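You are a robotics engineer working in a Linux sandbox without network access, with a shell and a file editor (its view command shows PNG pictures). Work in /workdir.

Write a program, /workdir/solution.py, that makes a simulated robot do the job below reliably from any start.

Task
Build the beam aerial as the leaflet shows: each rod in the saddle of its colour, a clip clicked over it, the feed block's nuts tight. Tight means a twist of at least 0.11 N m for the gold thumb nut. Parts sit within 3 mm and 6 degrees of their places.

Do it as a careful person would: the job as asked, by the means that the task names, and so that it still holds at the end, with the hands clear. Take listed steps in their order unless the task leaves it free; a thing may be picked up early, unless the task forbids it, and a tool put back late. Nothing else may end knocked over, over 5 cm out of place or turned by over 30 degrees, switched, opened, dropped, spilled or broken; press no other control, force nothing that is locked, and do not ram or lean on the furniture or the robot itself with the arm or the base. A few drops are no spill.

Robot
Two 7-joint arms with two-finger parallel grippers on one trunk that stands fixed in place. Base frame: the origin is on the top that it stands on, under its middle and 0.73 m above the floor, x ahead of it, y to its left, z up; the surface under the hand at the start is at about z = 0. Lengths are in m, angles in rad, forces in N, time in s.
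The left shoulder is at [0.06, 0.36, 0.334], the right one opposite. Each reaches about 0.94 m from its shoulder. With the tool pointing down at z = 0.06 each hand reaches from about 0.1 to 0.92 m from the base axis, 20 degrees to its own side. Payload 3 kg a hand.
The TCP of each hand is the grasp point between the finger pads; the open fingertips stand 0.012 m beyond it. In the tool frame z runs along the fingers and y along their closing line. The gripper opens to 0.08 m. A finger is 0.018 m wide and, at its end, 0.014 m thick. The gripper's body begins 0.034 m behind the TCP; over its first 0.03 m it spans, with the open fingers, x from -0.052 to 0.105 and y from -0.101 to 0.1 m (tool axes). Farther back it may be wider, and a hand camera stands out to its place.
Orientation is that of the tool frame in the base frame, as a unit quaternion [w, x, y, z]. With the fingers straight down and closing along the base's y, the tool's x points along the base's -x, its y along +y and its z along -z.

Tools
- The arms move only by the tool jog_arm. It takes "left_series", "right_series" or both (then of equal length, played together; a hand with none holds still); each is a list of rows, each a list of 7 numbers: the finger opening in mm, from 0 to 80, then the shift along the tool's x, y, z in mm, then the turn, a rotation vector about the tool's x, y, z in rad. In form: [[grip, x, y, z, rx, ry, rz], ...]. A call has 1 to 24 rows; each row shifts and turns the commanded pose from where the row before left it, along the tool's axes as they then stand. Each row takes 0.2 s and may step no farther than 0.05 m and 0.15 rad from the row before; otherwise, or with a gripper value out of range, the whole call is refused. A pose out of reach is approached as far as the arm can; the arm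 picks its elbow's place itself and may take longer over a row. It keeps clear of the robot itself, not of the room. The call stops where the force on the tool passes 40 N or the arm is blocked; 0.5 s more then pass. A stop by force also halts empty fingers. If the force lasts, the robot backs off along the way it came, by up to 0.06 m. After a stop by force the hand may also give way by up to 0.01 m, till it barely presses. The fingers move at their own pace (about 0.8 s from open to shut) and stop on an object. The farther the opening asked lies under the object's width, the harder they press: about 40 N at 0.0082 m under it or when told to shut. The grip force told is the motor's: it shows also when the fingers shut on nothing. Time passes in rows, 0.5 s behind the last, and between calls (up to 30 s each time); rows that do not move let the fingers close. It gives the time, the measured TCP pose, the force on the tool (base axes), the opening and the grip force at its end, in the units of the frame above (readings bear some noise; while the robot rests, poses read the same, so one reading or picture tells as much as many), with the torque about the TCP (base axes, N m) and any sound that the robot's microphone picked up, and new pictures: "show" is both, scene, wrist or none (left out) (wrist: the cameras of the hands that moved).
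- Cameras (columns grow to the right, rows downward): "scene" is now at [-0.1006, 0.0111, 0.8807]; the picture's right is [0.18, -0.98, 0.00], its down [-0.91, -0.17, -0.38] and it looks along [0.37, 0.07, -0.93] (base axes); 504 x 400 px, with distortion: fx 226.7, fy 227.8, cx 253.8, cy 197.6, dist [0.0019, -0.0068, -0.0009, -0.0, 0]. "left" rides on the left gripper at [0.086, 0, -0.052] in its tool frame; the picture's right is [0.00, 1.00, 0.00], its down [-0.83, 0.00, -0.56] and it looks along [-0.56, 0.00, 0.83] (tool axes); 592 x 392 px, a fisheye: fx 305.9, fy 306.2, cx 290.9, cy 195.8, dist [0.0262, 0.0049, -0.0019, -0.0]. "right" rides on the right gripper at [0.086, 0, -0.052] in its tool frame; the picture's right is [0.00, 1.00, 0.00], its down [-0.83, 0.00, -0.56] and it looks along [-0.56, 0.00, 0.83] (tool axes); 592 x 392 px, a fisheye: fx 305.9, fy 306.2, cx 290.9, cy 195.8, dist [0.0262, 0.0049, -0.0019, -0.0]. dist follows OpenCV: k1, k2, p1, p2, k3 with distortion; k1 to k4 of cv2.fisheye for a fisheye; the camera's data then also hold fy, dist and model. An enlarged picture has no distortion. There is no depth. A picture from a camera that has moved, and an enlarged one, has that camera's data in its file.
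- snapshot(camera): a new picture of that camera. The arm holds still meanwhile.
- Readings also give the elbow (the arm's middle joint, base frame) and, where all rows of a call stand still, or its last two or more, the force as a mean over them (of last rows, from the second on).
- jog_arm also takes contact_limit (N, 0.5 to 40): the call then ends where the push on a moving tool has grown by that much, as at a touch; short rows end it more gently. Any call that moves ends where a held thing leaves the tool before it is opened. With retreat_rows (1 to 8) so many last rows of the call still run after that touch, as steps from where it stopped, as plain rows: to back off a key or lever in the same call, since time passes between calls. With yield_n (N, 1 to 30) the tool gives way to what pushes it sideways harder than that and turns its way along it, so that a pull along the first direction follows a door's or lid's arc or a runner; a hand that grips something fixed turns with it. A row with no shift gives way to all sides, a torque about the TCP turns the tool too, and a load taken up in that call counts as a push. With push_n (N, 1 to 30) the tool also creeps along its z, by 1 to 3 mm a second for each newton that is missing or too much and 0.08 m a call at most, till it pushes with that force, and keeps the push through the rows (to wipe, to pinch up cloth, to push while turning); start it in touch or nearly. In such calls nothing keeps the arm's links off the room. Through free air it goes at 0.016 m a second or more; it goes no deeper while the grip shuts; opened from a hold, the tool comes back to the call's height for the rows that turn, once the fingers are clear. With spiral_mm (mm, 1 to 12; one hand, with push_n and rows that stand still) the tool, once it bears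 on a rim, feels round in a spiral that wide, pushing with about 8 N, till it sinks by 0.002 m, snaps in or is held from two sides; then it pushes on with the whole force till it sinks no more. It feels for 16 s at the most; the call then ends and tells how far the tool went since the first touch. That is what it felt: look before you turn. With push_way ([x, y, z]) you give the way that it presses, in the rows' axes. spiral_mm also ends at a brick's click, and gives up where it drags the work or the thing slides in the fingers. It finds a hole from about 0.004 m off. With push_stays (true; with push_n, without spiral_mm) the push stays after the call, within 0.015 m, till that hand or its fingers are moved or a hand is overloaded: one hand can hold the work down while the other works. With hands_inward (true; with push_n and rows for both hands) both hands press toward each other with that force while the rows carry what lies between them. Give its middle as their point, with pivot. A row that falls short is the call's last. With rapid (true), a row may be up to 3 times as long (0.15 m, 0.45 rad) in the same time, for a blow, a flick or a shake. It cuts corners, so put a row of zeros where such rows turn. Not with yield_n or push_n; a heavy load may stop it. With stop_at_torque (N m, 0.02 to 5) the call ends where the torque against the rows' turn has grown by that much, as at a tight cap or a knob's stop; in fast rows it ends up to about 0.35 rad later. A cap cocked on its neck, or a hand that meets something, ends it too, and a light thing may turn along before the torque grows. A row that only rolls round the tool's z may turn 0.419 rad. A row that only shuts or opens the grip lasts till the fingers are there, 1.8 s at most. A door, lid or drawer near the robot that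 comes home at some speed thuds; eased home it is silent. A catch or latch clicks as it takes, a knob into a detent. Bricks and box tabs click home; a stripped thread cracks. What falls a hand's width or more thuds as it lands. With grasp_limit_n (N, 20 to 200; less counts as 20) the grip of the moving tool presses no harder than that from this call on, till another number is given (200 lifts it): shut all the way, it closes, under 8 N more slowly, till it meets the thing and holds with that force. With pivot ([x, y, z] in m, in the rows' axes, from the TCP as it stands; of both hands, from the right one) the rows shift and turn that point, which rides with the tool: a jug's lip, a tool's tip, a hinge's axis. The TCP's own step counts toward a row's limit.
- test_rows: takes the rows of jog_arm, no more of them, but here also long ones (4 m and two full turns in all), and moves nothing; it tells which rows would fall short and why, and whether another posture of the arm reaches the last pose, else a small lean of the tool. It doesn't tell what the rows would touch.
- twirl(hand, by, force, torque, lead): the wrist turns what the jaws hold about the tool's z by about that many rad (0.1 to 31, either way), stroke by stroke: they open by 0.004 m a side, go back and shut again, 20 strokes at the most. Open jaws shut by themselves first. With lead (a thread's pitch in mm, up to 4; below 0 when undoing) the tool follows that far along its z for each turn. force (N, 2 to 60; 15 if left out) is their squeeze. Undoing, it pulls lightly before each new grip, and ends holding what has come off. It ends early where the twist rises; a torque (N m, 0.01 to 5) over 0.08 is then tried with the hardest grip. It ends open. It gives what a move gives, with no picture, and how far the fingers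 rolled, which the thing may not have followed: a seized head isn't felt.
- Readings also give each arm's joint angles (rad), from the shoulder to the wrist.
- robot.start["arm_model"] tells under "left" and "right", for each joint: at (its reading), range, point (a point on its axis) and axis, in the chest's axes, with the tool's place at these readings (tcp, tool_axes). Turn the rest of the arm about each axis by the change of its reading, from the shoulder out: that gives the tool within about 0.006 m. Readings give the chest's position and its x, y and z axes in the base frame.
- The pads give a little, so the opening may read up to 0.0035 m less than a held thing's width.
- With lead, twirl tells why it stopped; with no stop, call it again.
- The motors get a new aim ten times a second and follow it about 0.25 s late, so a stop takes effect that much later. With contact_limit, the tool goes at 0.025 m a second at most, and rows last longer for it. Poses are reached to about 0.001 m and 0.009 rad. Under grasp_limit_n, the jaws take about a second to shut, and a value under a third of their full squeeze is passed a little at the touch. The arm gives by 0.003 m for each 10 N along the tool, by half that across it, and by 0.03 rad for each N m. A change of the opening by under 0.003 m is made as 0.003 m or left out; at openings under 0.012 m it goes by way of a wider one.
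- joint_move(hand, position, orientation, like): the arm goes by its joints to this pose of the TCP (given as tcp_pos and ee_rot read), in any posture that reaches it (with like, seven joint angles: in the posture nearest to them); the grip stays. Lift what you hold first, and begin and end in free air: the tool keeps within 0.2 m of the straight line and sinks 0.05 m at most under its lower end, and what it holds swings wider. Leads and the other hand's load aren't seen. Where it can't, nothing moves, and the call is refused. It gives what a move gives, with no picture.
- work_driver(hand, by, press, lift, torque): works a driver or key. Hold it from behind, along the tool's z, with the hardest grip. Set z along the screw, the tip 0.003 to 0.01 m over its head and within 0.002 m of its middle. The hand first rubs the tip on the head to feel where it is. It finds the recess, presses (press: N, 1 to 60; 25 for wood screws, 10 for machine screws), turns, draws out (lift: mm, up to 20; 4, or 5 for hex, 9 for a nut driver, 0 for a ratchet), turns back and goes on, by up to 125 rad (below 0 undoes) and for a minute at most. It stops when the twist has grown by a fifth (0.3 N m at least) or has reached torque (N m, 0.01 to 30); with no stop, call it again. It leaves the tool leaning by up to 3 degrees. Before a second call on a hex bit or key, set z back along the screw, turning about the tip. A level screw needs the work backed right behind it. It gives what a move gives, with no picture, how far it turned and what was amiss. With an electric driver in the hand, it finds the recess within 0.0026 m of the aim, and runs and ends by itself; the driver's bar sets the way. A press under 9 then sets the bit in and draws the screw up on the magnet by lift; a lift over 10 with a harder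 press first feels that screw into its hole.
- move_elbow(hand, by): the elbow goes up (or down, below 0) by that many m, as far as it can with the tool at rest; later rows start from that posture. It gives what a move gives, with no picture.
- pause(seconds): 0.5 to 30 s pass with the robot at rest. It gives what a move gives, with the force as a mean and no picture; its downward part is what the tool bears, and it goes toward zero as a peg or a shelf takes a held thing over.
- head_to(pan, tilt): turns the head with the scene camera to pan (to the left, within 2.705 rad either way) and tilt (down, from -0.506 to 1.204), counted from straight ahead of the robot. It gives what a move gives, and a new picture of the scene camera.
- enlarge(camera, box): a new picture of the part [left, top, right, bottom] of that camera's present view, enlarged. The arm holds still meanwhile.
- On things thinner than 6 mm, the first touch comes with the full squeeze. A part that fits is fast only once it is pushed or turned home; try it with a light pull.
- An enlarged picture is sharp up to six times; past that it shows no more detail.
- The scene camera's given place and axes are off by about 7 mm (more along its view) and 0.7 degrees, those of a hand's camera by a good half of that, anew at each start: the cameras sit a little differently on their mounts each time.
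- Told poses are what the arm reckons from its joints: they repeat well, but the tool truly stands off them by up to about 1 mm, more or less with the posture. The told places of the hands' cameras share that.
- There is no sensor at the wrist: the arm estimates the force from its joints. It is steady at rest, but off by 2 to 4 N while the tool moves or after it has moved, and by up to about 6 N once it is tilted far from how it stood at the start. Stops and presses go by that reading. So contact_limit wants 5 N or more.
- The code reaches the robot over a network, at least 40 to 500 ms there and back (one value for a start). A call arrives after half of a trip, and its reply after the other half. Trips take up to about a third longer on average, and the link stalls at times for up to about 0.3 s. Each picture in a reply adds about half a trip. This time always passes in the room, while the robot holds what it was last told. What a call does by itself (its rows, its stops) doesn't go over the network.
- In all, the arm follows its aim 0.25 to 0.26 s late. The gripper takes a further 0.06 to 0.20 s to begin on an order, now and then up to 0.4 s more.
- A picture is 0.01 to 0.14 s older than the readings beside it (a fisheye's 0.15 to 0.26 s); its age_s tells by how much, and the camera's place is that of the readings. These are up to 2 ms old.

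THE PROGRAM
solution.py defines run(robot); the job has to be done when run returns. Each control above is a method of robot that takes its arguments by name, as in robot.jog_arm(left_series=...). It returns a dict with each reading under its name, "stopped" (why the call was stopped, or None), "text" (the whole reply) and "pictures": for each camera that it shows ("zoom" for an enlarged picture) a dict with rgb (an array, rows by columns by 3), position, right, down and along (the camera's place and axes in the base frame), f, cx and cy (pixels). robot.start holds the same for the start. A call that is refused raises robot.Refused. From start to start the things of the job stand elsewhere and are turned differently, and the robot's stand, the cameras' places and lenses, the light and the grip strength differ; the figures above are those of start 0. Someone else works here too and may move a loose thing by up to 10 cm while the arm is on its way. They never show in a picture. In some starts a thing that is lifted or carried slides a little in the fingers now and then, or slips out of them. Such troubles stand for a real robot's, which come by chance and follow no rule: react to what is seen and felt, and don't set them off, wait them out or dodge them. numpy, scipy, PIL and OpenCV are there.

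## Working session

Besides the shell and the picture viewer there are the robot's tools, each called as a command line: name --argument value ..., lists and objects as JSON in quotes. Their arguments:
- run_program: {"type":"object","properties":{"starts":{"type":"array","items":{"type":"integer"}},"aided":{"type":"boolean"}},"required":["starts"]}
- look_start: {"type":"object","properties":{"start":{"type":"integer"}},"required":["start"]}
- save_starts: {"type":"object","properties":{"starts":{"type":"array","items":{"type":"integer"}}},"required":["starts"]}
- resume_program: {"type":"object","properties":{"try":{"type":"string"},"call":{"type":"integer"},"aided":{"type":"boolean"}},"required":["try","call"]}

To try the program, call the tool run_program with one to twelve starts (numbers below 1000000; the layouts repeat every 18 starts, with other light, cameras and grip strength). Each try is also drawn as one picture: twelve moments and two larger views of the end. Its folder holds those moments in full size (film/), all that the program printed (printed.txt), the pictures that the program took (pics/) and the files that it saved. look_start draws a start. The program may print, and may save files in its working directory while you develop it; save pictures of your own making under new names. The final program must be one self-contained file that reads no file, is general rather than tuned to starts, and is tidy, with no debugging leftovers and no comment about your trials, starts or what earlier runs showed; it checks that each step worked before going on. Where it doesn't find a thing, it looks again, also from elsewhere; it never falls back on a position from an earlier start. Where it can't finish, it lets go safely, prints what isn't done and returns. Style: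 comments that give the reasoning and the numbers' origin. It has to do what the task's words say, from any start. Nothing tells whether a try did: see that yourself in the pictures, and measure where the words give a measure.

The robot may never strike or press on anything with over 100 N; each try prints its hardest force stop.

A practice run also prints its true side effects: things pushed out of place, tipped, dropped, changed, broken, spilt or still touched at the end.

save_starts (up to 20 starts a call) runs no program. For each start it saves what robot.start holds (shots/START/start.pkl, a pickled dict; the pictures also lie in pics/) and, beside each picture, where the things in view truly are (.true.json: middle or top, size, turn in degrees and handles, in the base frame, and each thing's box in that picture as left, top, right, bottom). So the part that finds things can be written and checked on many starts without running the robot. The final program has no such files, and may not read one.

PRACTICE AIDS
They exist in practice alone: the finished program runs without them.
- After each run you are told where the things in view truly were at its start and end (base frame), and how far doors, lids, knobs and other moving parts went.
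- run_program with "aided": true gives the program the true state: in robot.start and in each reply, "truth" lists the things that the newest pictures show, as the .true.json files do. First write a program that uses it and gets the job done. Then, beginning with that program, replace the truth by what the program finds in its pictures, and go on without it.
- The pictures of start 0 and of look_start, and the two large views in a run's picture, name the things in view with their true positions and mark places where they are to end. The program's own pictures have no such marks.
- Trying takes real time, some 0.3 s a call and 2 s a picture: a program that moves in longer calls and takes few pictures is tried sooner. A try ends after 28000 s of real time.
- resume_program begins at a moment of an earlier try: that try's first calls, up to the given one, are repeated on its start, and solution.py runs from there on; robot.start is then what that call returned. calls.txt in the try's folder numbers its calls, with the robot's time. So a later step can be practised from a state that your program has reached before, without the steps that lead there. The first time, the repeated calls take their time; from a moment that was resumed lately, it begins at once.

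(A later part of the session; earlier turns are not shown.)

```bash
cd /workdir; ls; ls src tmp; wc -l src/*.py; cat tmp/mk.sh; cat tmp/z_log.py
```

```text
pics
runs
shots
solution.py
src
start0
tmp
src:
a_head.py
b_shapes.py
c_view.py
d_fit.py
e_match.py
g_chain.py
h_room.py
i_arm.py
j_plan.py
k_sight.py
m_job.py

tmp:
_all.py
a.png
b.png
ba.py
base.py
cal0.pkl
cal1.pkl
dbg.py
det.py
dev.py
draw.py
e1.py
e2.py
e3.py
e4.py
e5.py
layouts.pkl
layouts.py
m0.png
m1.png
m2.png
mk.sh
mk_layouts.py
mont.py
p1.txt
p2.txt
plan_test.py
proto.py
s1.py
sheet.py
showlog.py
t1.py
t10.py
t11.py
t12.py
t13.py
t14.py
t15.py
t2.py
t3.py
t4.py
t5.py
t6.py
t7.py
t8.py
t9.py
top.txt
tri.py
truth.txt
z_log.py
    76 src/a_head.py
   188 src/b_shapes.py
    96 src/c_view.py
   120 src/d_fit.py
   153 src/e_match.py
   134 src/g_chain.py
   125 src/h_room.py
   259 src/i_arm.py
   301 src/j_plan.py
   331 src/k_sight.py
   356 src/m_job.py
  2139 total
#!/bin/sh
# usage: mk.sh extra files...  -> solution.py
cd /workdir; cat src/*.py "$@" > solution.py; python3 -c "import ast;ast.parse(open('solution.py').read())" && wc -l solution.py


import pickle, sys, time, traceback
np.set_printoptions(precision=4, suppress=True, linewidth=200)
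class Logged:
    def __init__(s, robot):
        s._r, s.start, s.Refused, s.log, s.t = robot, robot.start, robot.Refused, [], 0
        s.out = open('out.txt', 'w')
        s.log.append(('start', {}, s._strip(robot.start)))
    def _strip(s, r):
        r = dict(r)
        if 'pictures' in r: r['pictures'] = {c: {k: v for k, v in p.items() if k != 'rgb'} for c, p in r['pictures'].items()}
        return r
    def save(s): pickle.dump(s.log, open('log.pkl', 'wb')); s.out.flush()
    def __getattr__(s, name):
        def call(**kw):
            try: r = getattr(s._r, name)(**kw)
            except s.Refused as e:
                s.log.append((name, kw, 'REFUSED ' + str(e))); print('   REFUSED', name, str(e)[:150]); raise
            s.t = r.get('t', s.t); s.log.append((name, kw, s._strip(r)))
            extra = [l for l in r['text'].split('\n') if not l.startswith(('left', 'right', 't:', 'chest', 'head'))]
            if extra and name != 'enlarge': print('   .', name, ' | '.join(extra)[:260])
            return r
        return call
_run = run
def run(robot):
    global print
    robot = Logged(robot)
    import builtins
    def print(*a): builtins.print(f'[{len(robot.log) - 1} {robot.t:.0f}s]', *a, file=robot.out)
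    try: _run(robot)
    except Exception:
        print(traceback.format_exc()); builtins.print(traceback.format_exc()[-300:])
    finally: robot.save()
```

```bash
cd /workdir; cat src/a_head.py src/b_shapes.py src/c_view.py src/d_fit.py
```

```text
import itertools

import cv2
import numpy as np
from scipy.optimize import least_squares
from scipy.spatial import ConvexHull, cKDTree
from scipy.spatial.transform import Rotation

MM = 1e-3
DEG = np.pi / 180
HANDS = ("left", "right")
UP = np.array([0.0, 0.0, 1.0])


# ----------------------------------------------------------------------------------------
# Poses are 4 x 4 matrices in the base frame.
# ----------------------------------------------------------------------------------------

def pose(at=(0, 0, 0), turn=(0, 0, 0)):
    """A pose from a place and a rotation vector or matrix."""
    T = np.eye(4)
    T[:3, :3] = turn if np.shape(turn) == (3, 3) else cv2.Rodrigues(np.array(turn, float))[0]
    T[:3, 3] = at
    return T


def shift(x=0.0, y=0.0, z=0.0):
    return pose((x, y, z))


def turn(x=0.0, y=0.0, z=0.0):
    return pose(turn=(x, y, z))


def downward(at, yaw):
    """The tool pointing down with its fingers closing along that bearing."""
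    return pose(at, (0, 0, yaw - np.pi / 2)) @ turn(y=np.pi)


def about(point, spin):
    """The turn by a rotation vector about a point."""
    return pose(point, spin) @ pose(-point)


def bearing(v):
    return np.arctan2(v[1], v[0])


def inverse(T):
    return pose(-T[:3, :3].T @ T[:3, 3], T[:3, :3].T)


def carry(T, points):
    return np.asarray(points) @ T[:3, :3].T + T[:3, 3]


def rotvec(T):
    return Rotation.from_matrix(T[..., :3, :3]).as_rotvec()


def norm(v):
    return np.linalg.norm(v, axis=-1)


def unit(v):
    return v / np.maximum(norm(v), 1e-12)[..., None]


def apart(A, B):
    """The distance and the angle between two poses."""
    return norm(A[:3, 3] - B[:3, 3]), norm(rotvec(inverse(A) @ B))


def ramp(x, zero, one):
    return np.clip((x - zero) / (one - zero), 0, 1)


# ----------------------------------------------------------------------------------------
# Shapes: unions of convex solids. Sizes are in mm, measured in enlarged pictures.
# ----------------------------------------------------------------------------------------

class Solid:
    """The convex hull of some corners (mm), grown by the radius of its rounded edges."""

    def __init__(self, corners, stuff, radius=0.0):
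        self.corners = np.array(corners, float) * MM
        self.stuff, self.radius = stuff, radius * MM
        hull = ConvexHull(self.corners)
        self.planes = np.unique(hull.equations.round(7), axis=0)
        self.planes[:, 3] -= self.radius
        edges = []
        for face, neighbours in enumerate(hull.neighbors):
            for corner, other in enumerate(neighbours):
                n1, n2 = hull.equations[face, :3], hull.equations[other, :3]
                if other > face and n1 @ n2 < 0.9999:
                    a, b = self.corners[np.delete(hull.simplices[face], corner)]
                    count = max(1, round(norm(b - a) / (1.5 * MM)))
                    for t in (np.arange(count) + 0.5) / count:
                        edges.append([a + t * (b - a), unit(b - a), n1, n2])
        # Points along the edges, each with the edge's direction and its two faces' normals.
        self.points, self.along, self.n1, self.n2 = np.array(edges).transpose(1, 0, 2)
        self.middle = self.corners.mean(0)
        self.reach = norm(self.corners - self.middle).max() + self.radius
        self.hull = self.corners + 0.9 * self.radius * np.sign(self.corners - self.middle)

    def hides(self, eye, points):
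        """Which points this solid hides from the eye. Its skin, where its own edges lie,
        doesn't count."""
        offsets = self.planes[:, 3] + 0.1 * MM + 0.45 * self.radius
        at_eye, at_point = self.planes[:, :3] @ eye + offsets, points @ self.planes[:, :3].T + offsets
        with np.errstate(divide="ignore", invalid="ignore"):
            t = at_eye / (at_eye - at_point)
        enter = np.where((at_eye > 0) & (at_point <= 0), t, 0).max(1)
        leave = np.where((at_eye <= 0) & (at_point > 0), t, 1).min(1)
        return (enter < leave) & ~((at_eye > 0) & (at_point > 0)).any(1)

    def gap(self, points):
        """The points' distance from the solid: exact beside a face, a little less at a corner."""
        return (points @ self.planes[:, :3].T + self.planes[:, 3]).max(-1)


def box(x, y, z, stuff, radius=0.0):
    """Each span is (from, to), or a width about zero."""
    spans = [sorted(s) if np.ndim(s) else (-s / 2, s / 2) for s in (x, y, z)]
    return Solid(list(itertools.product(*[(a + radius, b - radius) for a, b in spans])),
                 stuff, radius)


def lathe(rings, stuff, axis=2, at=(0, 0, 0), sides=20):
    """A round solid through rings of (place along the axis, diameter)."""
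    angles = np.arange(sides) * 2 * np.pi / sides
    corners = [np.roll([d / 2 * np.cos(a), d / 2 * np.sin(a), h], axis - 2) + at
               for h, d in rings for a in angles]
    return Solid(corners, stuff)


def cylinder(span, diameter, stuff, **more):
    return lathe([(span[0], diameter), (span[1], diameter)], stuff, **more)


COLOURS = ("red", "orange", "yellow", "green", "blue", "purple")
ROD_LENGTH = dict(zip(COLOURS, (174, 153, 150, 147, 144, 140)))

# Each part has its origin in its middle and, once it is built in, x along the boom and z up.


def rod_shape(colour):
    end = ROD_LENGTH[colour] / 2
    solids = [box(14, 22, 14, colour, 1.0)]
    for s in (-1, 1):
        solids += [cylinder((s * 11, s * (end - 14)), 6, "pale", axis=1, sides=12),
                   cylinder((s * (end - 14), s * end), 7, colour, axis=1, sides=12)]
    return solids


def block_shape():
    outline = [(sx * (29 + 4 * np.cos(a)), sy * (9 + 4 * np.sin(a)), z) for sx in (-1, 1)
               for sy in (-1, 1) for a in np.linspace(0, np.pi / 2, 5) for z in (-6, 6)]
    return [Solid(outline, "black", 1.0)] + [
        solid for s in (-1, 1) for solid in (
            cylinder((s * 14, s * 82), 6, "orange", axis=1, sides=12),
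            cylinder((-7.05, 7.05), 5.6, "hole", at=(s * 22, 0, 0), sides=12))]


def nut_shape():
    return [cylinder((-3.5, 6.5), 17.5, "gold"), cylinder((-6.5, -3.5), 11, "gold"),
            cylinder((-6.55, 6.55), 5.4, "hole", sides=12)]


def clip_shape():
    leg = [(10.45, 6.1), (13.6, 6.1), (13.6, -10.3), (11.5, -10.3), (10.45, -9.3)]
    return [box(27.1, 15.9, (6.1, 10.35), "pale", 0.9)] + [
        Solid([(s * x, y, z) for x, z in leg for y in (-7.95, 7.95)], "pale") for s in (-1, 1)]


SHAPES = {colour: rod_shape(colour) for colour in COLOURS}
SHAPES.update(block=block_shape(), nut=nut_shape(), clip=clip_shape())

# The boom's origin is on the table under the yellow saddle; x runs towards purple.
SADDLE_X = dict(zip(COLOURS, (-227.8, -67, 0, 67, 134, 201)))
SEAT_X = -147.4
STUD_X = (SEAT_X - 22, SEAT_X + 22)
STAND_X = (-196, 167.5)
DECK = 52  # height of the saddles' floors and of the feed block's seat
WALL = 58  # height of the saddles' walls and guide posts
STUD_TOP = 77.5


def saddle_shape(colour):
    x = SADDLE_X[colour]
    solids = [box((x - 16, x + 16), 29, (38, DECK), colour, 1.5)]
    for s in (-1, 1):
        solids += [box((x + s * 8.7, x + s * 10), 28.2, (DECK, WALL), colour),
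                   box((x - 7.4, x + 7.4), (s * 12.7, s * 14.1), (DECK, WALL), colour)]
        solids += [box((x + s * 10, x + s * 15), (t * 10, t * 13.1), (DECK, WALL), colour)
                   for t in (-1, 1)]
    return solids


def boom_shape():
    solids = [box((-254, 228), 20.2, (30, 50), "pale", 0.8),
              box((-257.5, -254), 21.6, (29.2, 50.8), "black", 0.8),
              box((228, 231.5), 21.6, (29.2, 50.8), "black", 0.8),
              box((SEAT_X - 35, SEAT_X + 35), 30, (38, DECK), "black", 1.5),
              cylinder((15, 24), 6, "gold", axis=1, at=(SEAT_X, 0, 45), sides=12)]
    solids += [lathe([(DECK, 4.8), (STUD_TOP - 3, 4.8), (STUD_TOP, 1.4)], "gold", at=(x, 0, 0),
                     sides=12) for x in STUD_X]
    for x, s in itertools.product(STAND_X, (-1, 1)):
        solids += [box((x - 10, x + 10), (s * 10, s * 16), (0, 47), "black", 1.0),
                   box((x - 7.5, x + 7.5), (s * 16, s * 32), (0, 4), "black", 1.0)]
    return solids + [solid for colour in COLOURS for solid in saddle_shape(colour)]


SHAPES["boom"] = boom_shape()

# The leaflet's origin is the middle of its foot, with y towards the wall. The sheet leans back
# by 30 degrees on a prop that ends 193 mm behind.
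SHAPES["leaflet"] = [Solid([(x, y + t, z) for x in (-210, 210) for y, z in ((0, 2), (150, 263))
                            for t in (0, 1.5)], "pale")]
LEAFLET_ROOM = Solid([(x, y, z) for x in (-210, 210)
                      for y, z in ((-2, 0), (150, 265), (193, 265), (193, 0))], "pale")


def skin(solids):
    """Points on a shape's surface, about 4 mm apart, its corners among them."""
    solids = [solid for solid in solids if solid.stuff != "hole"]
    points = [solid.hull for solid in solids]
    for solid in solids:
        for a, b, c in solid.hull[ConvexHull(solid.hull).simplices]:
            count = int(max(norm(b - a), norm(c - a)) / (2 * MM)) + 2
            s, t = np.array(np.nonzero(np.tri(count)[::-1]))[..., None] / (count - 1)
            points.append(a + s * (b - a) + t * (c - a))
    points = np.vstack(points)
    return points[np.unique(np.floor(points / (4 * MM)), axis=0, return_index=True)[1]]


SKINS = {kind: skin(solids) for kind, solids in SHAPES.items()}
CORNERS = {kind: np.vstack([solid.hull for solid in solids]) for kind, solids in SHAPES.items()}


def resting(kind, T):
    """T, raised or lowered till the part touches the bench."""
    return shift(z=-carry(T, CORNERS[kind])[:, 2].min()) @ T


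class Seat:
    """The place of one part in the aerial: its middle at x and z (mm) on the boom."""

    def __init__(self, name, kind, x, z, needs=None):
        self.name, self.kind, self.needs = name, kind, needs
        self.pose = shift(x * MM, 0, z * MM)


def leaflet_steps():
    """The seats in the leaflet's order: feed block, nuts, rods, clips."""
    block = Seat("feed block", "block", SEAT_X, 59)
    nuts = [Seat(f"thumb nut {k + 1}", "nut", x, 72.5, block) for k, x in enumerate(STUD_X)]
    rods = [Seat(f"{colour} rod", colour, SADDLE_X[colour], 61) for colour in COLOURS]
    clips = [Seat(f"clip on the {rod.name}", "clip", SADDLE_X[rod.kind], 62.3, rod) for rod in rods]
    return [block, *nuts, *rods, *clips]


SEATS = leaflet_steps()


# ----------------------------------------------------------------------------------------
# Pictures, and fitting a shape's edges to them.
# ----------------------------------------------------------------------------------------

class View:
    """A picture with its camera; fix is the pose of the true camera in the told one."""

    def __init__(self, picture, fix=None):
        self.picture = picture
        axes = np.column_stack([picture[k] for k in ("right", "down", "along")])
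        self.told = pose(picture["position"], Rotation.from_matrix(axes).as_matrix())
        self.camera = self.told if fix is None else self.told @ fix
        self.f = np.array([picture["f"], picture.get("fy", picture["f"])])
        self.centre = np.array([picture["cx"], picture["cy"]])
        self.rgb = np.asarray(picture["rgb"])
        self.size = np.array(self.rgb.shape[1::-1])
        self.smooth = None

    @property
    def eye(self):
        return self.camera[:3, 3]

    def project(self, points):
        local = (points - self.eye) @ self.camera[:3, :3]
        model, k = self.picture.get("model"), self.picture.get("dist")
        if model == "fisheye":
            r = np.maximum(norm(local[..., :2]), 1e-9)
            a = np.minimum(np.arctan2(r, local[..., 2]), 1.5)
            flat = local[..., :2] * (a * np.polyval([*k[::-1], 1], a * a) / r)[..., None]
        else:
            flat = local[..., :2] / np.maximum(local[..., 2:], 1e-4)
            if model:  # The tangential terms move a point by under a pixel and are left out.
                r2 = np.minimum((flat ** 2).sum(-1, keepdims=True), 3)
                flat = flat * np.polyval([k[4], k[1], k[0], 1], r2)
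        return flat * self.f + self.centre

    def shows(self, pixels, margin=2):
        return ((pixels >= margin) & (pixels <= self.size - 1 - margin)).all(-1)

    def scale(self, point):
        """Pixels to the metre at that point."""
        across = unit(np.cross(point - self.eye, self.camera[:3, 1]))
        return norm(self.project(point + MM * across) - self.project(point)) / MM

    def profile(self, pixels):
        """Colours at the pixels, as lightness and two colour differences of like weight."""
        if self.smooth is None:
            mix = np.array([[0.3, 0.5, 0.2], [1.0, -1.0, 0.0], [-0.4, -0.4, 0.8]], np.float32)
            self.smooth = cv2.GaussianBlur(np.log(self.rgb.astype(np.float32) + 25) @ mix.T,
                                           (0, 0), 0.8)
        return cv2.remap(self.smooth, pixels.astype(np.float32), None, cv2.INTER_LINEAR,
                         borderMode=cv2.BORDER_REPLICATE)


def hidden(eye, points, things):
    """Which points the things, pairs of (solids, pose), hide from the eye."""
    out = np.zeros(len(points), bool)
    rays = unit(points - eye)
    for solids, T in things:
        middles = carry(T, [solid.middle for solid in solids]) - eye
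        off_ray = (middles ** 2).sum(1)[:, None] - (middles @ rays.T) ** 2
        near = off_ray < np.array([solid.reach for solid in solids])[:, None] ** 2
        for k in np.nonzero(near.any(1))[0]:
            own = (np.vstack([eye, points[near[k]]]) - T[:3, 3]) @ T[:3, :3]
            out[near[k]] |= solids[k].hides(own[0], own[1:])
    return out


def edges_seen(view, solids, T, blockers=()):
    """Points (in the shape's frame) on the edges that the view shows, the edges' normals in
    the picture, and whether each is on an outline rather than a crease."""
    eye = carry(inverse(T), view.eye)
    found = []
    for solid in solids:
        sight = unit(eye - solid.points)
        front1, front2 = (sight * solid.n1).sum(1) > 0, (sight * solid.n2).sum(1) > 0
        outline = front1 != front2
        crease = front1 & front2 & ((solid.n1 * solid.n2).sum(1) < 0.8)
        out = unit(solid.n1 + solid.n2)
        side = unit(np.cross(solid.along, sight))
        side *= np.sign((side * out).sum(1, keepdims=True))
        points = solid.points + solid.radius * np.where(outline[:, None], side, out)
        keep = (outline | crease) & (np.abs((solid.along * sight).sum(1)) < 0.95)
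        found.append(np.column_stack([points, solid.along, side, outline])[keep])
    found = np.vstack(found)
    found = found[view.shows(view.project(carry(T, found[:, :3])), 4)]
    found = found[~hidden(view.eye, carry(T, found[:, :3]), [(solids, T), *blockers])]
    points, along, side, outline = found[:, :3], found[:, 3:6], found[:, 6:9], found[:, 9] > 0
    pixels = view.project(carry(T, points))
    tangent = unit(view.project(carry(T, points + 0.2 * MM * along)) - pixels)
    normals = tangent[:, ::-1] * [1, -1]
    outward = view.project(carry(T, points + 0.2 * MM * side)) - pixels
    normals *= np.where((normals * outward).sum(1) < 0, -1, 1)[:, None]
    return points, normals, outline


def nudged(T, axes, step):
    """T after a shift and a turn about its own origin, both along the given axes."""
    return pose(T[:3, 3] + axes @ step[:3], turn(*(axes @ step[3:]))[:3, :3] @ T[:3, :3])


class Edges:
    """Where a picture has edges near those of a shape. Offsets are in pixels along the normals."""

    def __init__(self, view, solids, T, axes, spread, blockers, most=600):
        self.view = view
        found = edges_seen(view, solids, T, blockers)
        chosen = np.random.default_rng(0).permutation(len(found[0]))[:most]
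        self.points, self.normals, self.outline = (a[chosen] for a in found)
        self.weights = np.where(self.outline, 1.0, 0.6)
        if len(self.points) < 12:
            return
        self.pixels = view.project(carry(T, self.points))
        self.slopes = np.column_stack([self.offsets(nudged(T, axes, 1e-3 * step)) * 1e3
                                       for step in np.diag(spread)])
        self.fine = max(0.9, 0.15 * MM * view.scale(carry(T, self.points.mean(0))))
        self.reach = int(min(110, np.abs(self.slopes).sum(1).max() + 4 * self.fine))
        steps = np.arange(-self.reach - 2, self.reach + 3)
        line = self.pixels[:, None] + steps[:, None] * self.normals[:, None]
        aside = 1.3 * self.normals[:, None, ::-1] * [1, -1]
        left, middle, right = (view.profile(line + k * aside) for k in (-1, 0, 1))
        colours = (left + middle + right) / 3
        # An edge that crosses the line at a slant changes the colour sideways too: take that off.
        change = norm(colours[:, 2:] - colours[:, :-2]) - 0.6 * norm(right - left)[:, 1:-1]
        before, here, after = change[:, :-2], change[:, 1:-1], change[:, 2:]
        peak = (here >= before) & (here > after) & (here > 0)
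        # Grain changes the log colour by about 0.02, a true edge by 0.1 or more.
        self.strength = np.where(peak, here ** 2 / (here ** 2 + 0.07 ** 2), 0).astype(np.float32)
        self.sharp = np.where(peak, here, 0)
        self.places = steps[2:-2] + np.where(
            peak, 0.5 * (after - before) / np.maximum(2 * here - before - after, 1e-6), 0)

    def offsets(self, T):
        return ((self.view.project(carry(T, self.points)) - self.pixels) * self.normals).sum(1)

    def search(self):
        """The step, in units of the spread, that puts most edges on edges: a cloud of guesses
        is narrowed round the best, while the edges are blurred less and less."""
        rng = np.random.default_rng(0)
        free = norm(self.slopes.T) > 0
        typical = np.sqrt((self.slopes ** 2).sum(1).mean())
        guesses = rng.uniform(-1, 1, (4000, 6)) * free
        rows = np.arange(len(self.points))
        for size in (0.1, 0.06, 0.035, 0.02, 0.01):
            width = max(self.fine, size * typical)
            spill = np.exp(-0.5 * (np.arange(-int(3 * width), int(3 * width) + 1) / width) ** 2)
            table = np.minimum(cv2.filter2D(self.strength, -1, spill[None],
                                            borderType=cv2.BORDER_CONSTANT), 1)
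            columns = np.clip(np.rint(guesses @ self.slopes.T) + self.reach, 0, 2 * self.reach)
            scores = table[rows, columns.astype(int)] @ self.weights / self.weights.sum()
            best = guesses[np.argsort(0.01 * (guesses ** 2).sum(1) - scores)[:60]]
            guesses = np.vstack([best, np.repeat(best, 25, 0)
                                 + rng.normal(0, 1.5 * size, (1500, 6)) * free]).clip(-1.1, 1.1)
        return best[0]

    def match(self, offsets, width):
        """For each point the picture's edge that is strongest and nearest, and its worth."""
        near = np.exp(-0.5 * ((self.places - offsets[:, None]) / width) ** 2)
        rows, columns = np.arange(len(near)), (np.sqrt(self.sharp) * near).argmax(1)
        return self.places[rows, columns], self.strength[rows, columns] * near[rows, columns]


def fit(view, solids, T, spread, axes=np.eye(3), blockers=()):
    """Moves a shape from T onto its edges in the picture, by up to spread (three shifts and
    three turns along the axes). Gives the pose and the share of its outline that was found."""
    spread = np.array(spread, float)
    edges = Edges(view, solids, T, axes, spread, blockers)
    if len(edges.points) < 12:
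        return T, 0.0
    start, step = T, edges.search()
    # The search was linear in the step, so take the edges anew where it ended.
    edges = Edges(view, solids, nudged(start, axes, step * spread), axes, spread, blockers)
    if len(edges.points) < 12:
        return T, 0.0
    for width in edges.fine * np.array([3, 2.5, 2, 2, 1.5, 1.5, 1.5]):
        offsets = edges.offsets(nudged(start, axes, step * spread))
        places, worth = edges.match(offsets, width)
        # Points on one edge err together, so all of them count as about 20 measurements.
        weighted = edges.slopes.T * worth * edges.weights * 20 / len(worth) / edges.fine ** 2
        step = step + np.linalg.solve(weighted @ edges.slopes + 4 * np.eye(6),
                                      weighted @ (places - offsets) - 4 * step)
    T = nudged(start, axes, step * spread)
    worth = edges.match(edges.offsets(T), 2 * edges.fine)[1]
    return T, float(worth[edges.outline].mean()) if edges.outline.any() else 0.0


def calibrate(views, poses, blockers, boom=None):
    """The true camera's pose in the told one, and the boom's pose if that isn't given, from one
    camera's views of the boom and the boom's pose as fitted in each of them alone."""
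    tiny = np.full(6, 1e-4)
    seen = [Edges(v, SHAPES["boom"], T, np.eye(3), tiny, b)
            for v, T, b in zip(views, poses, blockers)]
    matches = [e.match(np.zeros(len(e.points)), 2 * e.fine) for e in seen]
    # How far off things may be: the camera on its mount (a hand's camera about half as much as
    # the head's), the boom (it stands level on the bench), and the arm in each view.
    if boom is None:
        sigma = [[4 * MM] * 3, [0.35 * DEG] * 3, [10 * MM, 10 * MM, 0.4 * MM], [0.02 * DEG] * 2, [3 * DEG]]
        boom = pose(poses[0][:3, 3] * [1, 1, 0], (0, 0, bearing(poses[0][:3, 0])))
    else:
        sigma = [[5 * MM, 5 * MM, 9 * MM], [0.5 * DEG] * 3, [0.2 * MM] * 3, [0.02 * DEG] * 3]
    sigma = np.concatenate(sigma + [[0.25 * MM] * 3, [0.03 * DEG] * 3] * len(views))

    def unpack(x):
        x = (x * sigma).reshape(-1, 6)
        return pose(x[0, :3], x[0, 3:]), nudged(boom, np.eye(3), x[1]), x[2:]

    def misfit(x):
        fix, placed, slack = unpack(x)
        out = [x]
        for e, (places, worth), off in zip(seen, matches, slack):
            T = e.view.camera @ inverse(e.view.told @ fix @ pose(off[:3], off[3:])) @ placed
            out.append((e.offsets(T) - places) / e.fine * np.sqrt(worth * 60 / len(worth)))
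        return np.concatenate(out)

    return unpack(least_squares(misfit, np.zeros(len(sigma))).x)[:2]
```

```bash
cd /workdir; cat src/e_match.py src/g_chain.py src/h_room.py
```

```text
# ----------------------------------------------------------------------------------------
# Finding shapes by their colours.
# ----------------------------------------------------------------------------------------

TABLE_RGB = np.array([140.0, 105.0, 75.0])  # the bench top in plain light


def table_colour(rgb):
    """The bench's colour in this picture: the densest cluster of colours near its brown."""
    logs = np.log(rgb[::6, ::6].reshape(-1, 3) + 5.0)
    mix = np.array([[1, -1, 0], [0, -1, 1], [0.05, 0.1, 0.05]])  # lightness counts little
    middle = np.log(TABLE_RGB + 5)
    for width in (0.12, 0.09, 0.06, 0.05, 0.04):
        weights = np.exp(-0.5 * (norm((logs - middle) @ mix.T) / width) ** 2) + 1e-12
        middle = weights @ logs / weights.sum()
    return np.exp(middle) - 5


def stuffs(rgb, table):
    """For each stuff a map, 0 to 1, of where the picture shows it. Scaling the bench to its
    plain colour takes out the camera's cast and exposure; the bench then has a hue of 28
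    degrees and a saturation of 0.46, or down to 0.25 in the sun."""
    scaled = cv2.GaussianBlur(rgb.astype(np.float32), (0, 0), 0.6) * (TABLE_RGB / table)
    hue, saturation, value = cv2.split(cv2.cvtColor(scaled.astype(np.float32), cv2.COLOR_RGB2HSV))
    value /= TABLE_RGB[0]

    def tint(middle, width, least):
        off = np.abs((hue - middle + 180) % 360 - 180)
        return (ramp(off, width + 4, width - 4) * ramp(saturation, least - 0.07, least + 0.07)
                * ramp(value, 0.12, 0.25))

    maps = {"red": tint(356, 16, 0.45), "orange": tint(27, 13, 0.66), "yellow": tint(52, 12, 0.45),
            "green": tint(115, 40, 0.3), "blue": tint(213, 20, 0.4), "purple": tint(282, 28, 0.33),
            "pale": ramp(saturation, 0.29, 0.17) * ramp(value, 0.45, 0.7),
            "black": ramp(saturation, 0.38, 0.26) * ramp(value, 0.85, 0.6)}
    maps["gold"] = np.maximum(maps["yellow"], tint(33, 12, 0.68))
    maps["table"] = tint(28, 14, 0.2) * ramp(saturation, 0.68, 0.58)
    return maps


def covered(view, things, grown, capsules):
    """A map of the pixels that the things and capsules cover, each grown by that many metres."""
    pieces = []
    for solids, T in things:
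        for solid in solids:
            # Small solids by their corners; long ones are bent by the lens, so piece by piece.
            points = carry(T, solid.corners if solid.reach < 0.04 else solid.points[::5])
            along = points @ np.linalg.svd(points - points.mean(0), full_matrices=False)[2][0]
            pieces += [(points[(along >= start) & (along < start + 0.08)], grown + solid.radius)
                       for start in np.arange(along.min(), along.max(), 0.07)]
    ball = unit(np.array([p for p in itertools.product((-1, -0.4, 0.4, 1), repeat=3)]))
    for first, second, radius in zip(*capsules):
        centres = np.linspace(first, second, int(norm(second - first) / 0.06) + 2)
        pieces += [(np.vstack([a + radius * ball, b + radius * ball]), grown)
                   for a, b in zip(centres, centres[1:])]
    mask = np.zeros(view.rgb.shape[:2], np.uint8)
    for points, rim in pieces:
        points = points[unit(points - view.eye) @ view.camera[:3, 2] > 0.2]
        if len(points) > 2:
            hull = cv2.convexHull(view.project(points).clip(-4000, 5000).astype(np.int32))
            width = 2 * rim * view.f[0] / norm(points - view.eye).mean()
            cv2.fillConvexPoly(mask, hull, 1)
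            cv2.polylines(mask, [hull], True, 1, 1 + min(100, int(width)))
    return mask


class Survey:
    """A view's colour maps, less what known things hide, seen from above on level planes."""

    def __init__(self, view, table):
        self.view, self.blockers = view, []
        self.maps = {name: share.astype(np.float32) for name, share in stuffs(view.rgb, table).items()}
        self.maps["seen"] = np.ones(view.rgb.shape[:2], np.float32)

    def hide(self, things, grown, capsules=((), (), ())):
        self.blockers += things
        mask = covered(self.view, things, grown, capsules) > 0
        for share in self.maps.values():
            share[mask] = 0

    def at(self, name, points):
        pixels = self.view.project(points).astype(np.float32)
        return cv2.remap(self.maps[name], pixels, None, cv2.INTER_LINEAR)

    def blobs(self, name, height, size):
        """Places on the plane at that height round which a fair share of a patch of that size
        shows the stuff."""
        eye, cell = self.view.eye, size / 8
        half = min(0.9, 1.6 * (eye[2] - height))
        steps = np.arange(-half, half, cell)
        grid = np.stack(np.meshgrid(eye[0] + steps, eye[1] + steps, [height]), -1)[:, :, 0]
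        share = cv2.GaussianBlur(self.at(name, grid), (0, 0), 3)
        tops = (share > 0.15) & (share >= cv2.dilate(share, np.ones((11, 11), np.uint8)))
        # Broad flat tops are bigger things: the robot, the leaflet, the floor.
        tops &= cv2.blur(share, (33, 33)) < 0.5 * share
        return grid[tops][np.argsort(-share[tops])]

    def match(self, solids, poses, centre, slack, cell=MM):
        """Tries each pose, given about the centre, shifted level by up to slack. Gives for
        each its best shift and a score: 1 where each stuff fills its outline and ends there."""
        eye, rim = self.view.eye, 4
        wide = max(norm(solid.middle) + solid.reach for solid in solids) * 1.3
        half, spare = int(wide / cell) + 2 * rim, int(slack / cell)
        steps = np.arange(-half - spare, half + spare + 1) * cell
        level = centre[2] + np.mean([T[2, 3] for T in poses])
        grid = np.stack(np.meshgrid(centre[0] + steps, centre[1] + steps, [level]), -1)[:, :, 0]
        names = sorted({solid.stuff for solid in solids} & set(self.maps))
        patches = {name: self.at(name, grid).ravel() for name in [*names, "seen"]}
        moves = np.array(list(itertools.product(range(-spare, spare + 1, 1 + spare // 8), repeat=2)))
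        starts = (moves[:, 1] + spare) * len(steps) + moves[:, 0] + spare

        def share(name, mask):
            cells = (rows * len(steps) + columns)[::1 + len(rows) // 160] + starts[:, None]
            seen = patches["seen"][cells].sum(1)
            return patches[name][cells].sum(1) / (seen + 1), seen / max(1, cells.shape[1])

        found = []
        for T in poses:
            masks = {name: np.zeros((2 * half + 1,) * 2, np.uint8) for name in names}
            for solid in solids:
                if solid.stuff in masks:
                    rays = carry(T, solid.hull) + centre - eye
                    flat = eye + rays * ((level - eye[2]) / rays[:, 2:]) - centre
                    outline = cv2.convexHull(((flat[:, :2] / cell + half) * 8).astype(np.int32))
                    cv2.fillConvexPoly(masks[solid.stuff], outline, 1, shift=3)
            score = 0
            for name, mask in masks.items():
                ring = cv2.dilate(mask, np.ones((2 * rim + 1,) * 2, np.uint8)) - mask
                (inside, seen), (outside, _) = share(name, mask), share(name, ring)
                # What is mostly hidden can't vouch for much.
                score += (inside - outside) * ramp(seen, 0.1, 0.6) / len(masks)
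            best = score.argmax()
            found.append((float(score[best]), pose(centre + [*moves[best] * cell, 0]) @ T))
        return sorted(found, key=lambda pair: -pair[0])


def find_boom(survey):
    """The boom's pose and a score, from the row of its six coloured saddles."""
    spots = np.array([[x * MM, 0, 0.05] for x in SADDLE_X.values()])
    best = 0.0, None
    for colour in ("green", "blue", "purple", "red"):
        for blob in survey.blobs(colour, 0.05, 0.03)[:6]:
            poses = np.array([pose(blob * [1, 1, 0], (0, 0, yaw)) @ shift(-SADDLE_X[colour] * MM)
                              for yaw in np.arange(0, 360, 1.5) * DEG])
            patch = np.array(list(itertools.product((-8, 0, 8), (-8, 0, 8), (0,)))) * MM
            score = np.mean([survey.at(name, np.einsum("nij,pj->npi", poses[:, :3, :3], spot + patch)
                                       + poses[:, None, :3, 3]).mean(1)
                             for name, spot in zip(COLOURS, spots)], 0)
            if score.max() > best[0]:
                best = score.max(), poses[score.argmax()]
    return best


# ----------------------------------------------------------------------------------------
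# The arm's joints, to choose postures and to foresee where the links go.
# ----------------------------------------------------------------------------------------

def between(A, B, step, turn_step):
    """Evenly spaced poses on the straight way from A (left out) to B."""
    distance, angle = apart(A, B)
    count = max(1, int(np.ceil(max(distance / step, angle / turn_step) - 1e-6)))
    spin = rotvec(inverse(A) @ B)
    return [pose(A[:3, 3] + t * (B - A)[:3, 3], (A @ turn(*(t * spin)))[:3, :3])
            for t in np.arange(1, count + 1) / count]


def crossing(axis):
    """The matrix that takes the cross product with the axis."""
    return np.array([[0, -axis[2], axis[1]], [axis[2], 0, -axis[0]], [-axis[1], axis[0], 0]])


def spun(axis, angles):
    K, angles = crossing(axis), np.asarray(angles)[..., None, None]
    return np.eye(3) + np.sin(angles) * K + (1 - np.cos(angles)) * (K @ K)


def applied(R, v):
    return (R @ v[..., None])[..., 0]


def angle_about(axis, u, v):
    """The turn about the axis that takes u nearest to v."""
    return np.arctan2((u @ crossing(axis).T * v).sum(-1), (u * v).sum(-1) - (u @ axis) * (v @ axis))


def two_turns(a, b, u, v, branch):
    """The turns about a and b, the one about b made first, that take u to v; NaN for none."""
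    c = a @ b
    s, t = (v @ a - c * (u @ b)) / (1 - c * c), (u @ b - c * (v @ a)) / (1 - c * c)
    rest = ((u * u).sum(-1) - s * s - t * t - 2 * s * t * c) / (1 - c * c)
    out = branch * np.sqrt(np.where(rest >= 0, rest, np.nan))
    halfway = s[..., None] * a + t[..., None] * b + out[..., None] * (crossing(a) @ b)
    return angle_about(a, halfway, v), angle_about(b, u, halfway)


class Chain:
    """Three axes meet in the shoulder and two in the wrist, so for each angle of the last
    joint the others follow in closed form."""

    def __init__(self, model, chest):
        self.at = np.array(model["at"])
        self.low, self.high = np.array(model["range"]).T
        self.points = carry(chest, model["point"])
        self.axes = unit(np.array(model["axis"])) @ chest[:3, :3].T
        axes = Rotation.from_matrix(np.array(model["tool_axes"]).T).as_matrix()
        self.tool = chest @ pose(model["tcp"], axes)
        self.shoulder = self.points[0]

    def forward(self, joints):
        """The tool's pose, and a point on each joint's axis with the axis; also for stacks."""
        R, p, points, axes = np.eye(3), np.zeros(joints.shape[:-1] + (3,)), [], []
        for k in range(7):
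            points.append(R @ self.points[k] + p)
            R = R @ spun(self.axes[k], joints[..., k] - self.at[k])
            axes.append(R @ self.axes[k])
            p = points[k] - R @ self.points[k]
        tool = np.zeros(joints.shape[:-1] + (4, 4))
        tool[..., :3, :3], tool[..., :3, 3], tool[..., 3, 3] = R, p, 1
        return tool @ self.tool, np.stack(points, -2), np.stack(axes, -2)

    def postures(self, T, lasts):
        """All postures that reach T with one of these angles of the last joint."""
        a, (shoulder, elbow, wrist, flange) = self.axes, self.points[[0, 3, 5, 6]]
        last, branch = np.tile(lasts - self.at[6], 2), np.repeat((-1, 1), len(lasts))
        whole = T @ inverse(self.tool)
        R = whole[:3, :3] @ spun(a[6], -last)
        arm = carry(whole, flange) + R @ (wrist - flange) - shoulder
        # The elbow sets the length from shoulder to wrist, the wrist turns the hand against that
        # line, and the shoulder turns it all into place.
        u, v = wrist - elbow, shoulder - elbow
        along = (u @ a[3]) * (v @ a[3])
        cos = ((u @ u + v @ v - (arm * arm).sum(1)) / 2 - along) / (
            norm(crossing(a[3]) @ u) * norm(crossing(a[3]) @ v))
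        bend = angle_about(a[3], u, v) - np.arccos(np.where(np.abs(cos) <= 1, cos, np.nan))
        fifth, sixth = two_turns(a[4], a[5], applied(R.transpose(0, 2, 1), -arm),
                                 spun(a[3], -bend) @ v - u, branch)
        R = R @ spun(a[5], -sixth) @ spun(a[4], -fifth) @ spun(a[3], -bend)
        found = []
        for branch in (-1, 1):
            first, second = two_turns(a[0], a[1], a[2], R @ a[2], branch)
            third = angle_about(a[2], a[3], spun(a[1], -second) @ spun(a[0], -first) @ R @ a[3])
            found.append(np.column_stack([first, second, third, bend, fifth, sixth, last]))
        found = (np.vstack(found) + self.at - self.low) % (2 * np.pi) + self.low
        return found[self.spare(found) > 0]

    def follow(self, joints, T):
        """The joints that reach T with the least motion, as rows of jog_arm do, or None."""
        for _ in range(8):
            tool, points, axes = self.forward(joints)
            error = np.r_[(T - tool)[:3, 3], cv2.Rodrigues(T[:3, :3] @ tool[:3, :3].T)[0][:, 0]]
            if norm(error) < 2e-3:
                return joints
            J = np.vstack([np.cross(axes, tool[:3, 3] - points).T, axes.T])
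            step = J.T @ np.linalg.solve(J @ J.T + 1e-5 * np.eye(6), error)
            joints = joints + step * min(1, 0.5 / np.abs(step).max())
        return None

    def links(self, joints):
        """The links as capsules (one end, the other, radius): upper arm, shoulder, elbow,
        forearm, wrist, last link, hand. Sizes are read off pictures of the arm."""
        tool, points, axes = self.forward(joints)
        p, a = np.moveaxis(points, -2, 0), np.moveaxis(axes, -2, 0)
        forearm = a[4] * ((p[3] - p[5]) * a[4]).sum(-1, keepdims=True)
        tcp, back = tool[..., :3, 3], -tool[..., :3, 2]
        ends = [(p[0], p[2]), (p[0] - 0.065 * a[1], p[0] + 0.065 * a[1]),
                (p[3] - 0.06 * a[3], p[3] + 0.06 * a[3]), (p[5] + 0.85 * forearm, p[5]),
                (p[5] - 0.065 * a[5], p[5] + 0.065 * a[5]), (tcp + 0.15 * back, tcp + 0.22 * back),
                (tcp + 0.07 * back, tcp + 0.1 * back)]
        first, second = (np.stack(end, -2) for end in zip(*ends))
        return first, second, np.array([0.065, 0.065, 0.065, 0.065, 0.055, 0.05, 0.11])

    def strain(self, joints):
        """How awkward postures are: the elbow swung out from above the line from shoulder to
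        wrist, the upper arm and the forearm twisted, a joint near its stop."""
        points = self.forward(joints)[1]
        line = unit(points[..., 5, :] - self.shoulder)
        elbow, up = (unit(np.cross(line, v)) for v in (points[..., 3, :] - self.shoulder, UP))
        swing = np.arccos(np.clip((elbow * up).sum(-1), -1, 1))
        flipped = ramp(np.abs(joints[..., 2]), 1.5, 1.9)  # the arm reaches back over its shoulder
        return (1.2 * swing ** 2 + 0.04 * joints[..., 2] ** 2 + 0.2 * joints[..., 4] ** 2
                + ramp(self.spare(joints), 0.3, 0) ** 2 + 5 * flipped)

    def spare(self, joints):
        """The angle left to the nearest stop."""
        return np.minimum(joints - self.low, self.high - joints).min(-1)


# ----------------------------------------------------------------------------------------
# What the hands and arms have to keep clear of.
# ----------------------------------------------------------------------------------------

# One half of the hand as boxes in the tool frame: spans in x, |y| and z, in mm, measured with
# the other hand's camera. The first three are a finger, and move out by half the opening.
HAND_BOXES = np.array([
    [(-9.5, 9.5), (0, 14), (-5, 12)], [(-10, 10), (2, 20), (-14, -5)],
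    [(-11, 11), (6, 26), (-34, -14)],
    [(-20, 20), (0, 103), (-80, -34)], [(-30, 30), (0, 105), (-125, -80)],  # body, with its cable
    [(-52, -20), (0, 15), (-78, -44)],  # the box on its back
    [(75, 109), (0, 13), (-80, -48)], [(20, 80), (0, 8), (-98, -67)],  # camera and bracket
    [(-45, 45), (0, 90), (-150, -108)]]) * MM  # last link
FINGER_TRAVEL = np.array([[[0], [0.5 * (k < 3)], [0]] for k in range(len(HAND_BOXES))])
HALF_HAND = [box(*spans, "black") for spans in HAND_BOXES[:4] / MM]  # what its own camera sees
TRAVEL_HEIGHT = 0.115  # the aerial is 79 mm tall, the tape measure 67 mm


def hand_outline():
    """Points on the boxes' edges, at most 18 mm apart, and the way each moves with the jaws."""
    points = []
    for (spans, travel), side in itertools.product(zip(HAND_BOXES, FINGER_TRAVEL), (-1, 1)):
        for axis in range(3):
            ticks = list(spans)
            ticks[axis] = np.linspace(*spans[axis], int(np.ptp(spans[axis]) / (18 * MM)) + 2)
            points += [(x, side * y, z, 0, side * travel[1, 0], 0)
                       for x, y, z in itertools.product(*ticks)]
    return np.hsplit(np.unique(points, axis=0), 2)


HAND_POINTS, HAND_TRAVEL = hand_outline()


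def hand_points(opening):
    return HAND_POINTS + opening * HAND_TRAVEL


def hand_gap(T, opening, points):
    """How far the nearest of the points is from the hand at T."""
    if not len(points):
        return 1.0
    local = (points - T[:3, 3]) @ T[:3, :3]
    local[:, 1] = np.abs(local[:, 1])
    boxes = HAND_BOXES + opening * FINGER_TRAVEL
    out = np.maximum(np.abs(local[:, None] - boxes.mean(2)) - np.ptp(boxes, axis=2) / 2, 0)
    return np.sqrt(np.einsum("pbi,pbi->pb", out, out).min())


def raised(T, points):
    """T, lifted till these points of the tool frame are all at travel height."""
    return shift(z=max(0.0, TRAVEL_HEIGHT - carry(T, points)[:, 2].min())) @ T


def capsule_gap(points, first, second, radius):
    along = second - first
    offsets = points[..., None, :] - first
    share = np.clip(np.einsum("...ci,ci->...c", offsets, along) / (along ** 2).sum(1), 0, 1)
    offsets = offsets - share[..., None] * along
    return (np.sqrt(np.einsum("...i,...i->...", offsets, offsets)) - radius).min(-1)


def trunk(chains):
    """The robot's fixed parts as capsules: the head's post with its foot, plate and mast, and
    under each shoulder the column with its base."""
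    capsules = [((0, 0, 0), (0, 0, 0.03), 0.055), ((-0.08, 0, 0.07), (0.04, 0, 0.07), 0.028),
                ((0, 0, 0.08), (-0.16, 0, 0.85), 0.022)]
    for chain in chains:
        foot = chain.shoulder * [1, 1, 0]
        capsules += [(foot, chain.shoulder, 0.075),
                     (foot + [-0.06, 0, 0], foot + [-0.08, 0, 0.02], 0.1)]
    return [np.array(column, float) for column in zip(*capsules)]


class Part:
    def __init__(self, kind, T):
        self.kind, self.pose = kind, T
        self.seat = None
        self.held = False
        self.judged = False  # whether it was asked yet if the part lies in the aerial's way


class Room:
    def __init__(self, chains):
        self.chains = chains
        self.trunk = trunk(chains.values())
        self.boom = self.leaflet = None
        self.parts = []
        self.clutter = np.zeros((0, 3))  # points on things that don't belong to the job

    def loose(self, kind=None):
        return [part for part in self.parts
                if not (part.seat or part.held) and kind in (None, part.kind)]

    def built(self, seat):
        return next((part for part in self.parts if part.seat is seat), None)

    def things(self, without=None):
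        """Shapes and poses of all that is known to stand on the bench."""
        known = [(part.kind, part.pose) for part in self.parts
                 if part is not without and not part.held]
        return known + [("boom", self.boom), ("leaflet", self.leaflet)]

    def solids(self, without=None):
        return [(SHAPES[kind], T) for kind, T in self.things(without)]

    def cloud(self, without, finished=False):
        """Their surfaces as points; if finished, with the aerial as it will be in the end."""
        things = self.things(without)
        if finished:
            things += [(seat.kind, self.boom @ seat.pose) for seat in SEATS if not self.built(seat)]
        return cKDTree(np.vstack([self.clutter] + [carry(T, SKINS[kind]) for kind, T in things]))

    def wall_gap(self, points):
        """The wall runs along the boom, right behind the leaflet's prop."""
        behind = self.boom[:3, 1] @ (self.leaflet - self.boom)[:3, 3] + 0.193
        return behind - (points - self.boom[:3, 3]) @ self.boom[:3, 1]

    def gap(self, points, other_arm):
        """The room that points have before they come too near something big. The robot itself
        stops about 25 mm short of its own body; 8 mm cover the error of the leaflet's pose."""
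        capsules = [np.concatenate(pair) for pair in zip(self.trunk, other_arm)]
        gap = np.minimum(capsule_gap(points, *capsules) - 0.025, self.wall_gap(points) - 0.02)
        return np.minimum(gap, LEAFLET_ROOM.gap(carry(inverse(self.leaflet), points)) - 0.008)
```

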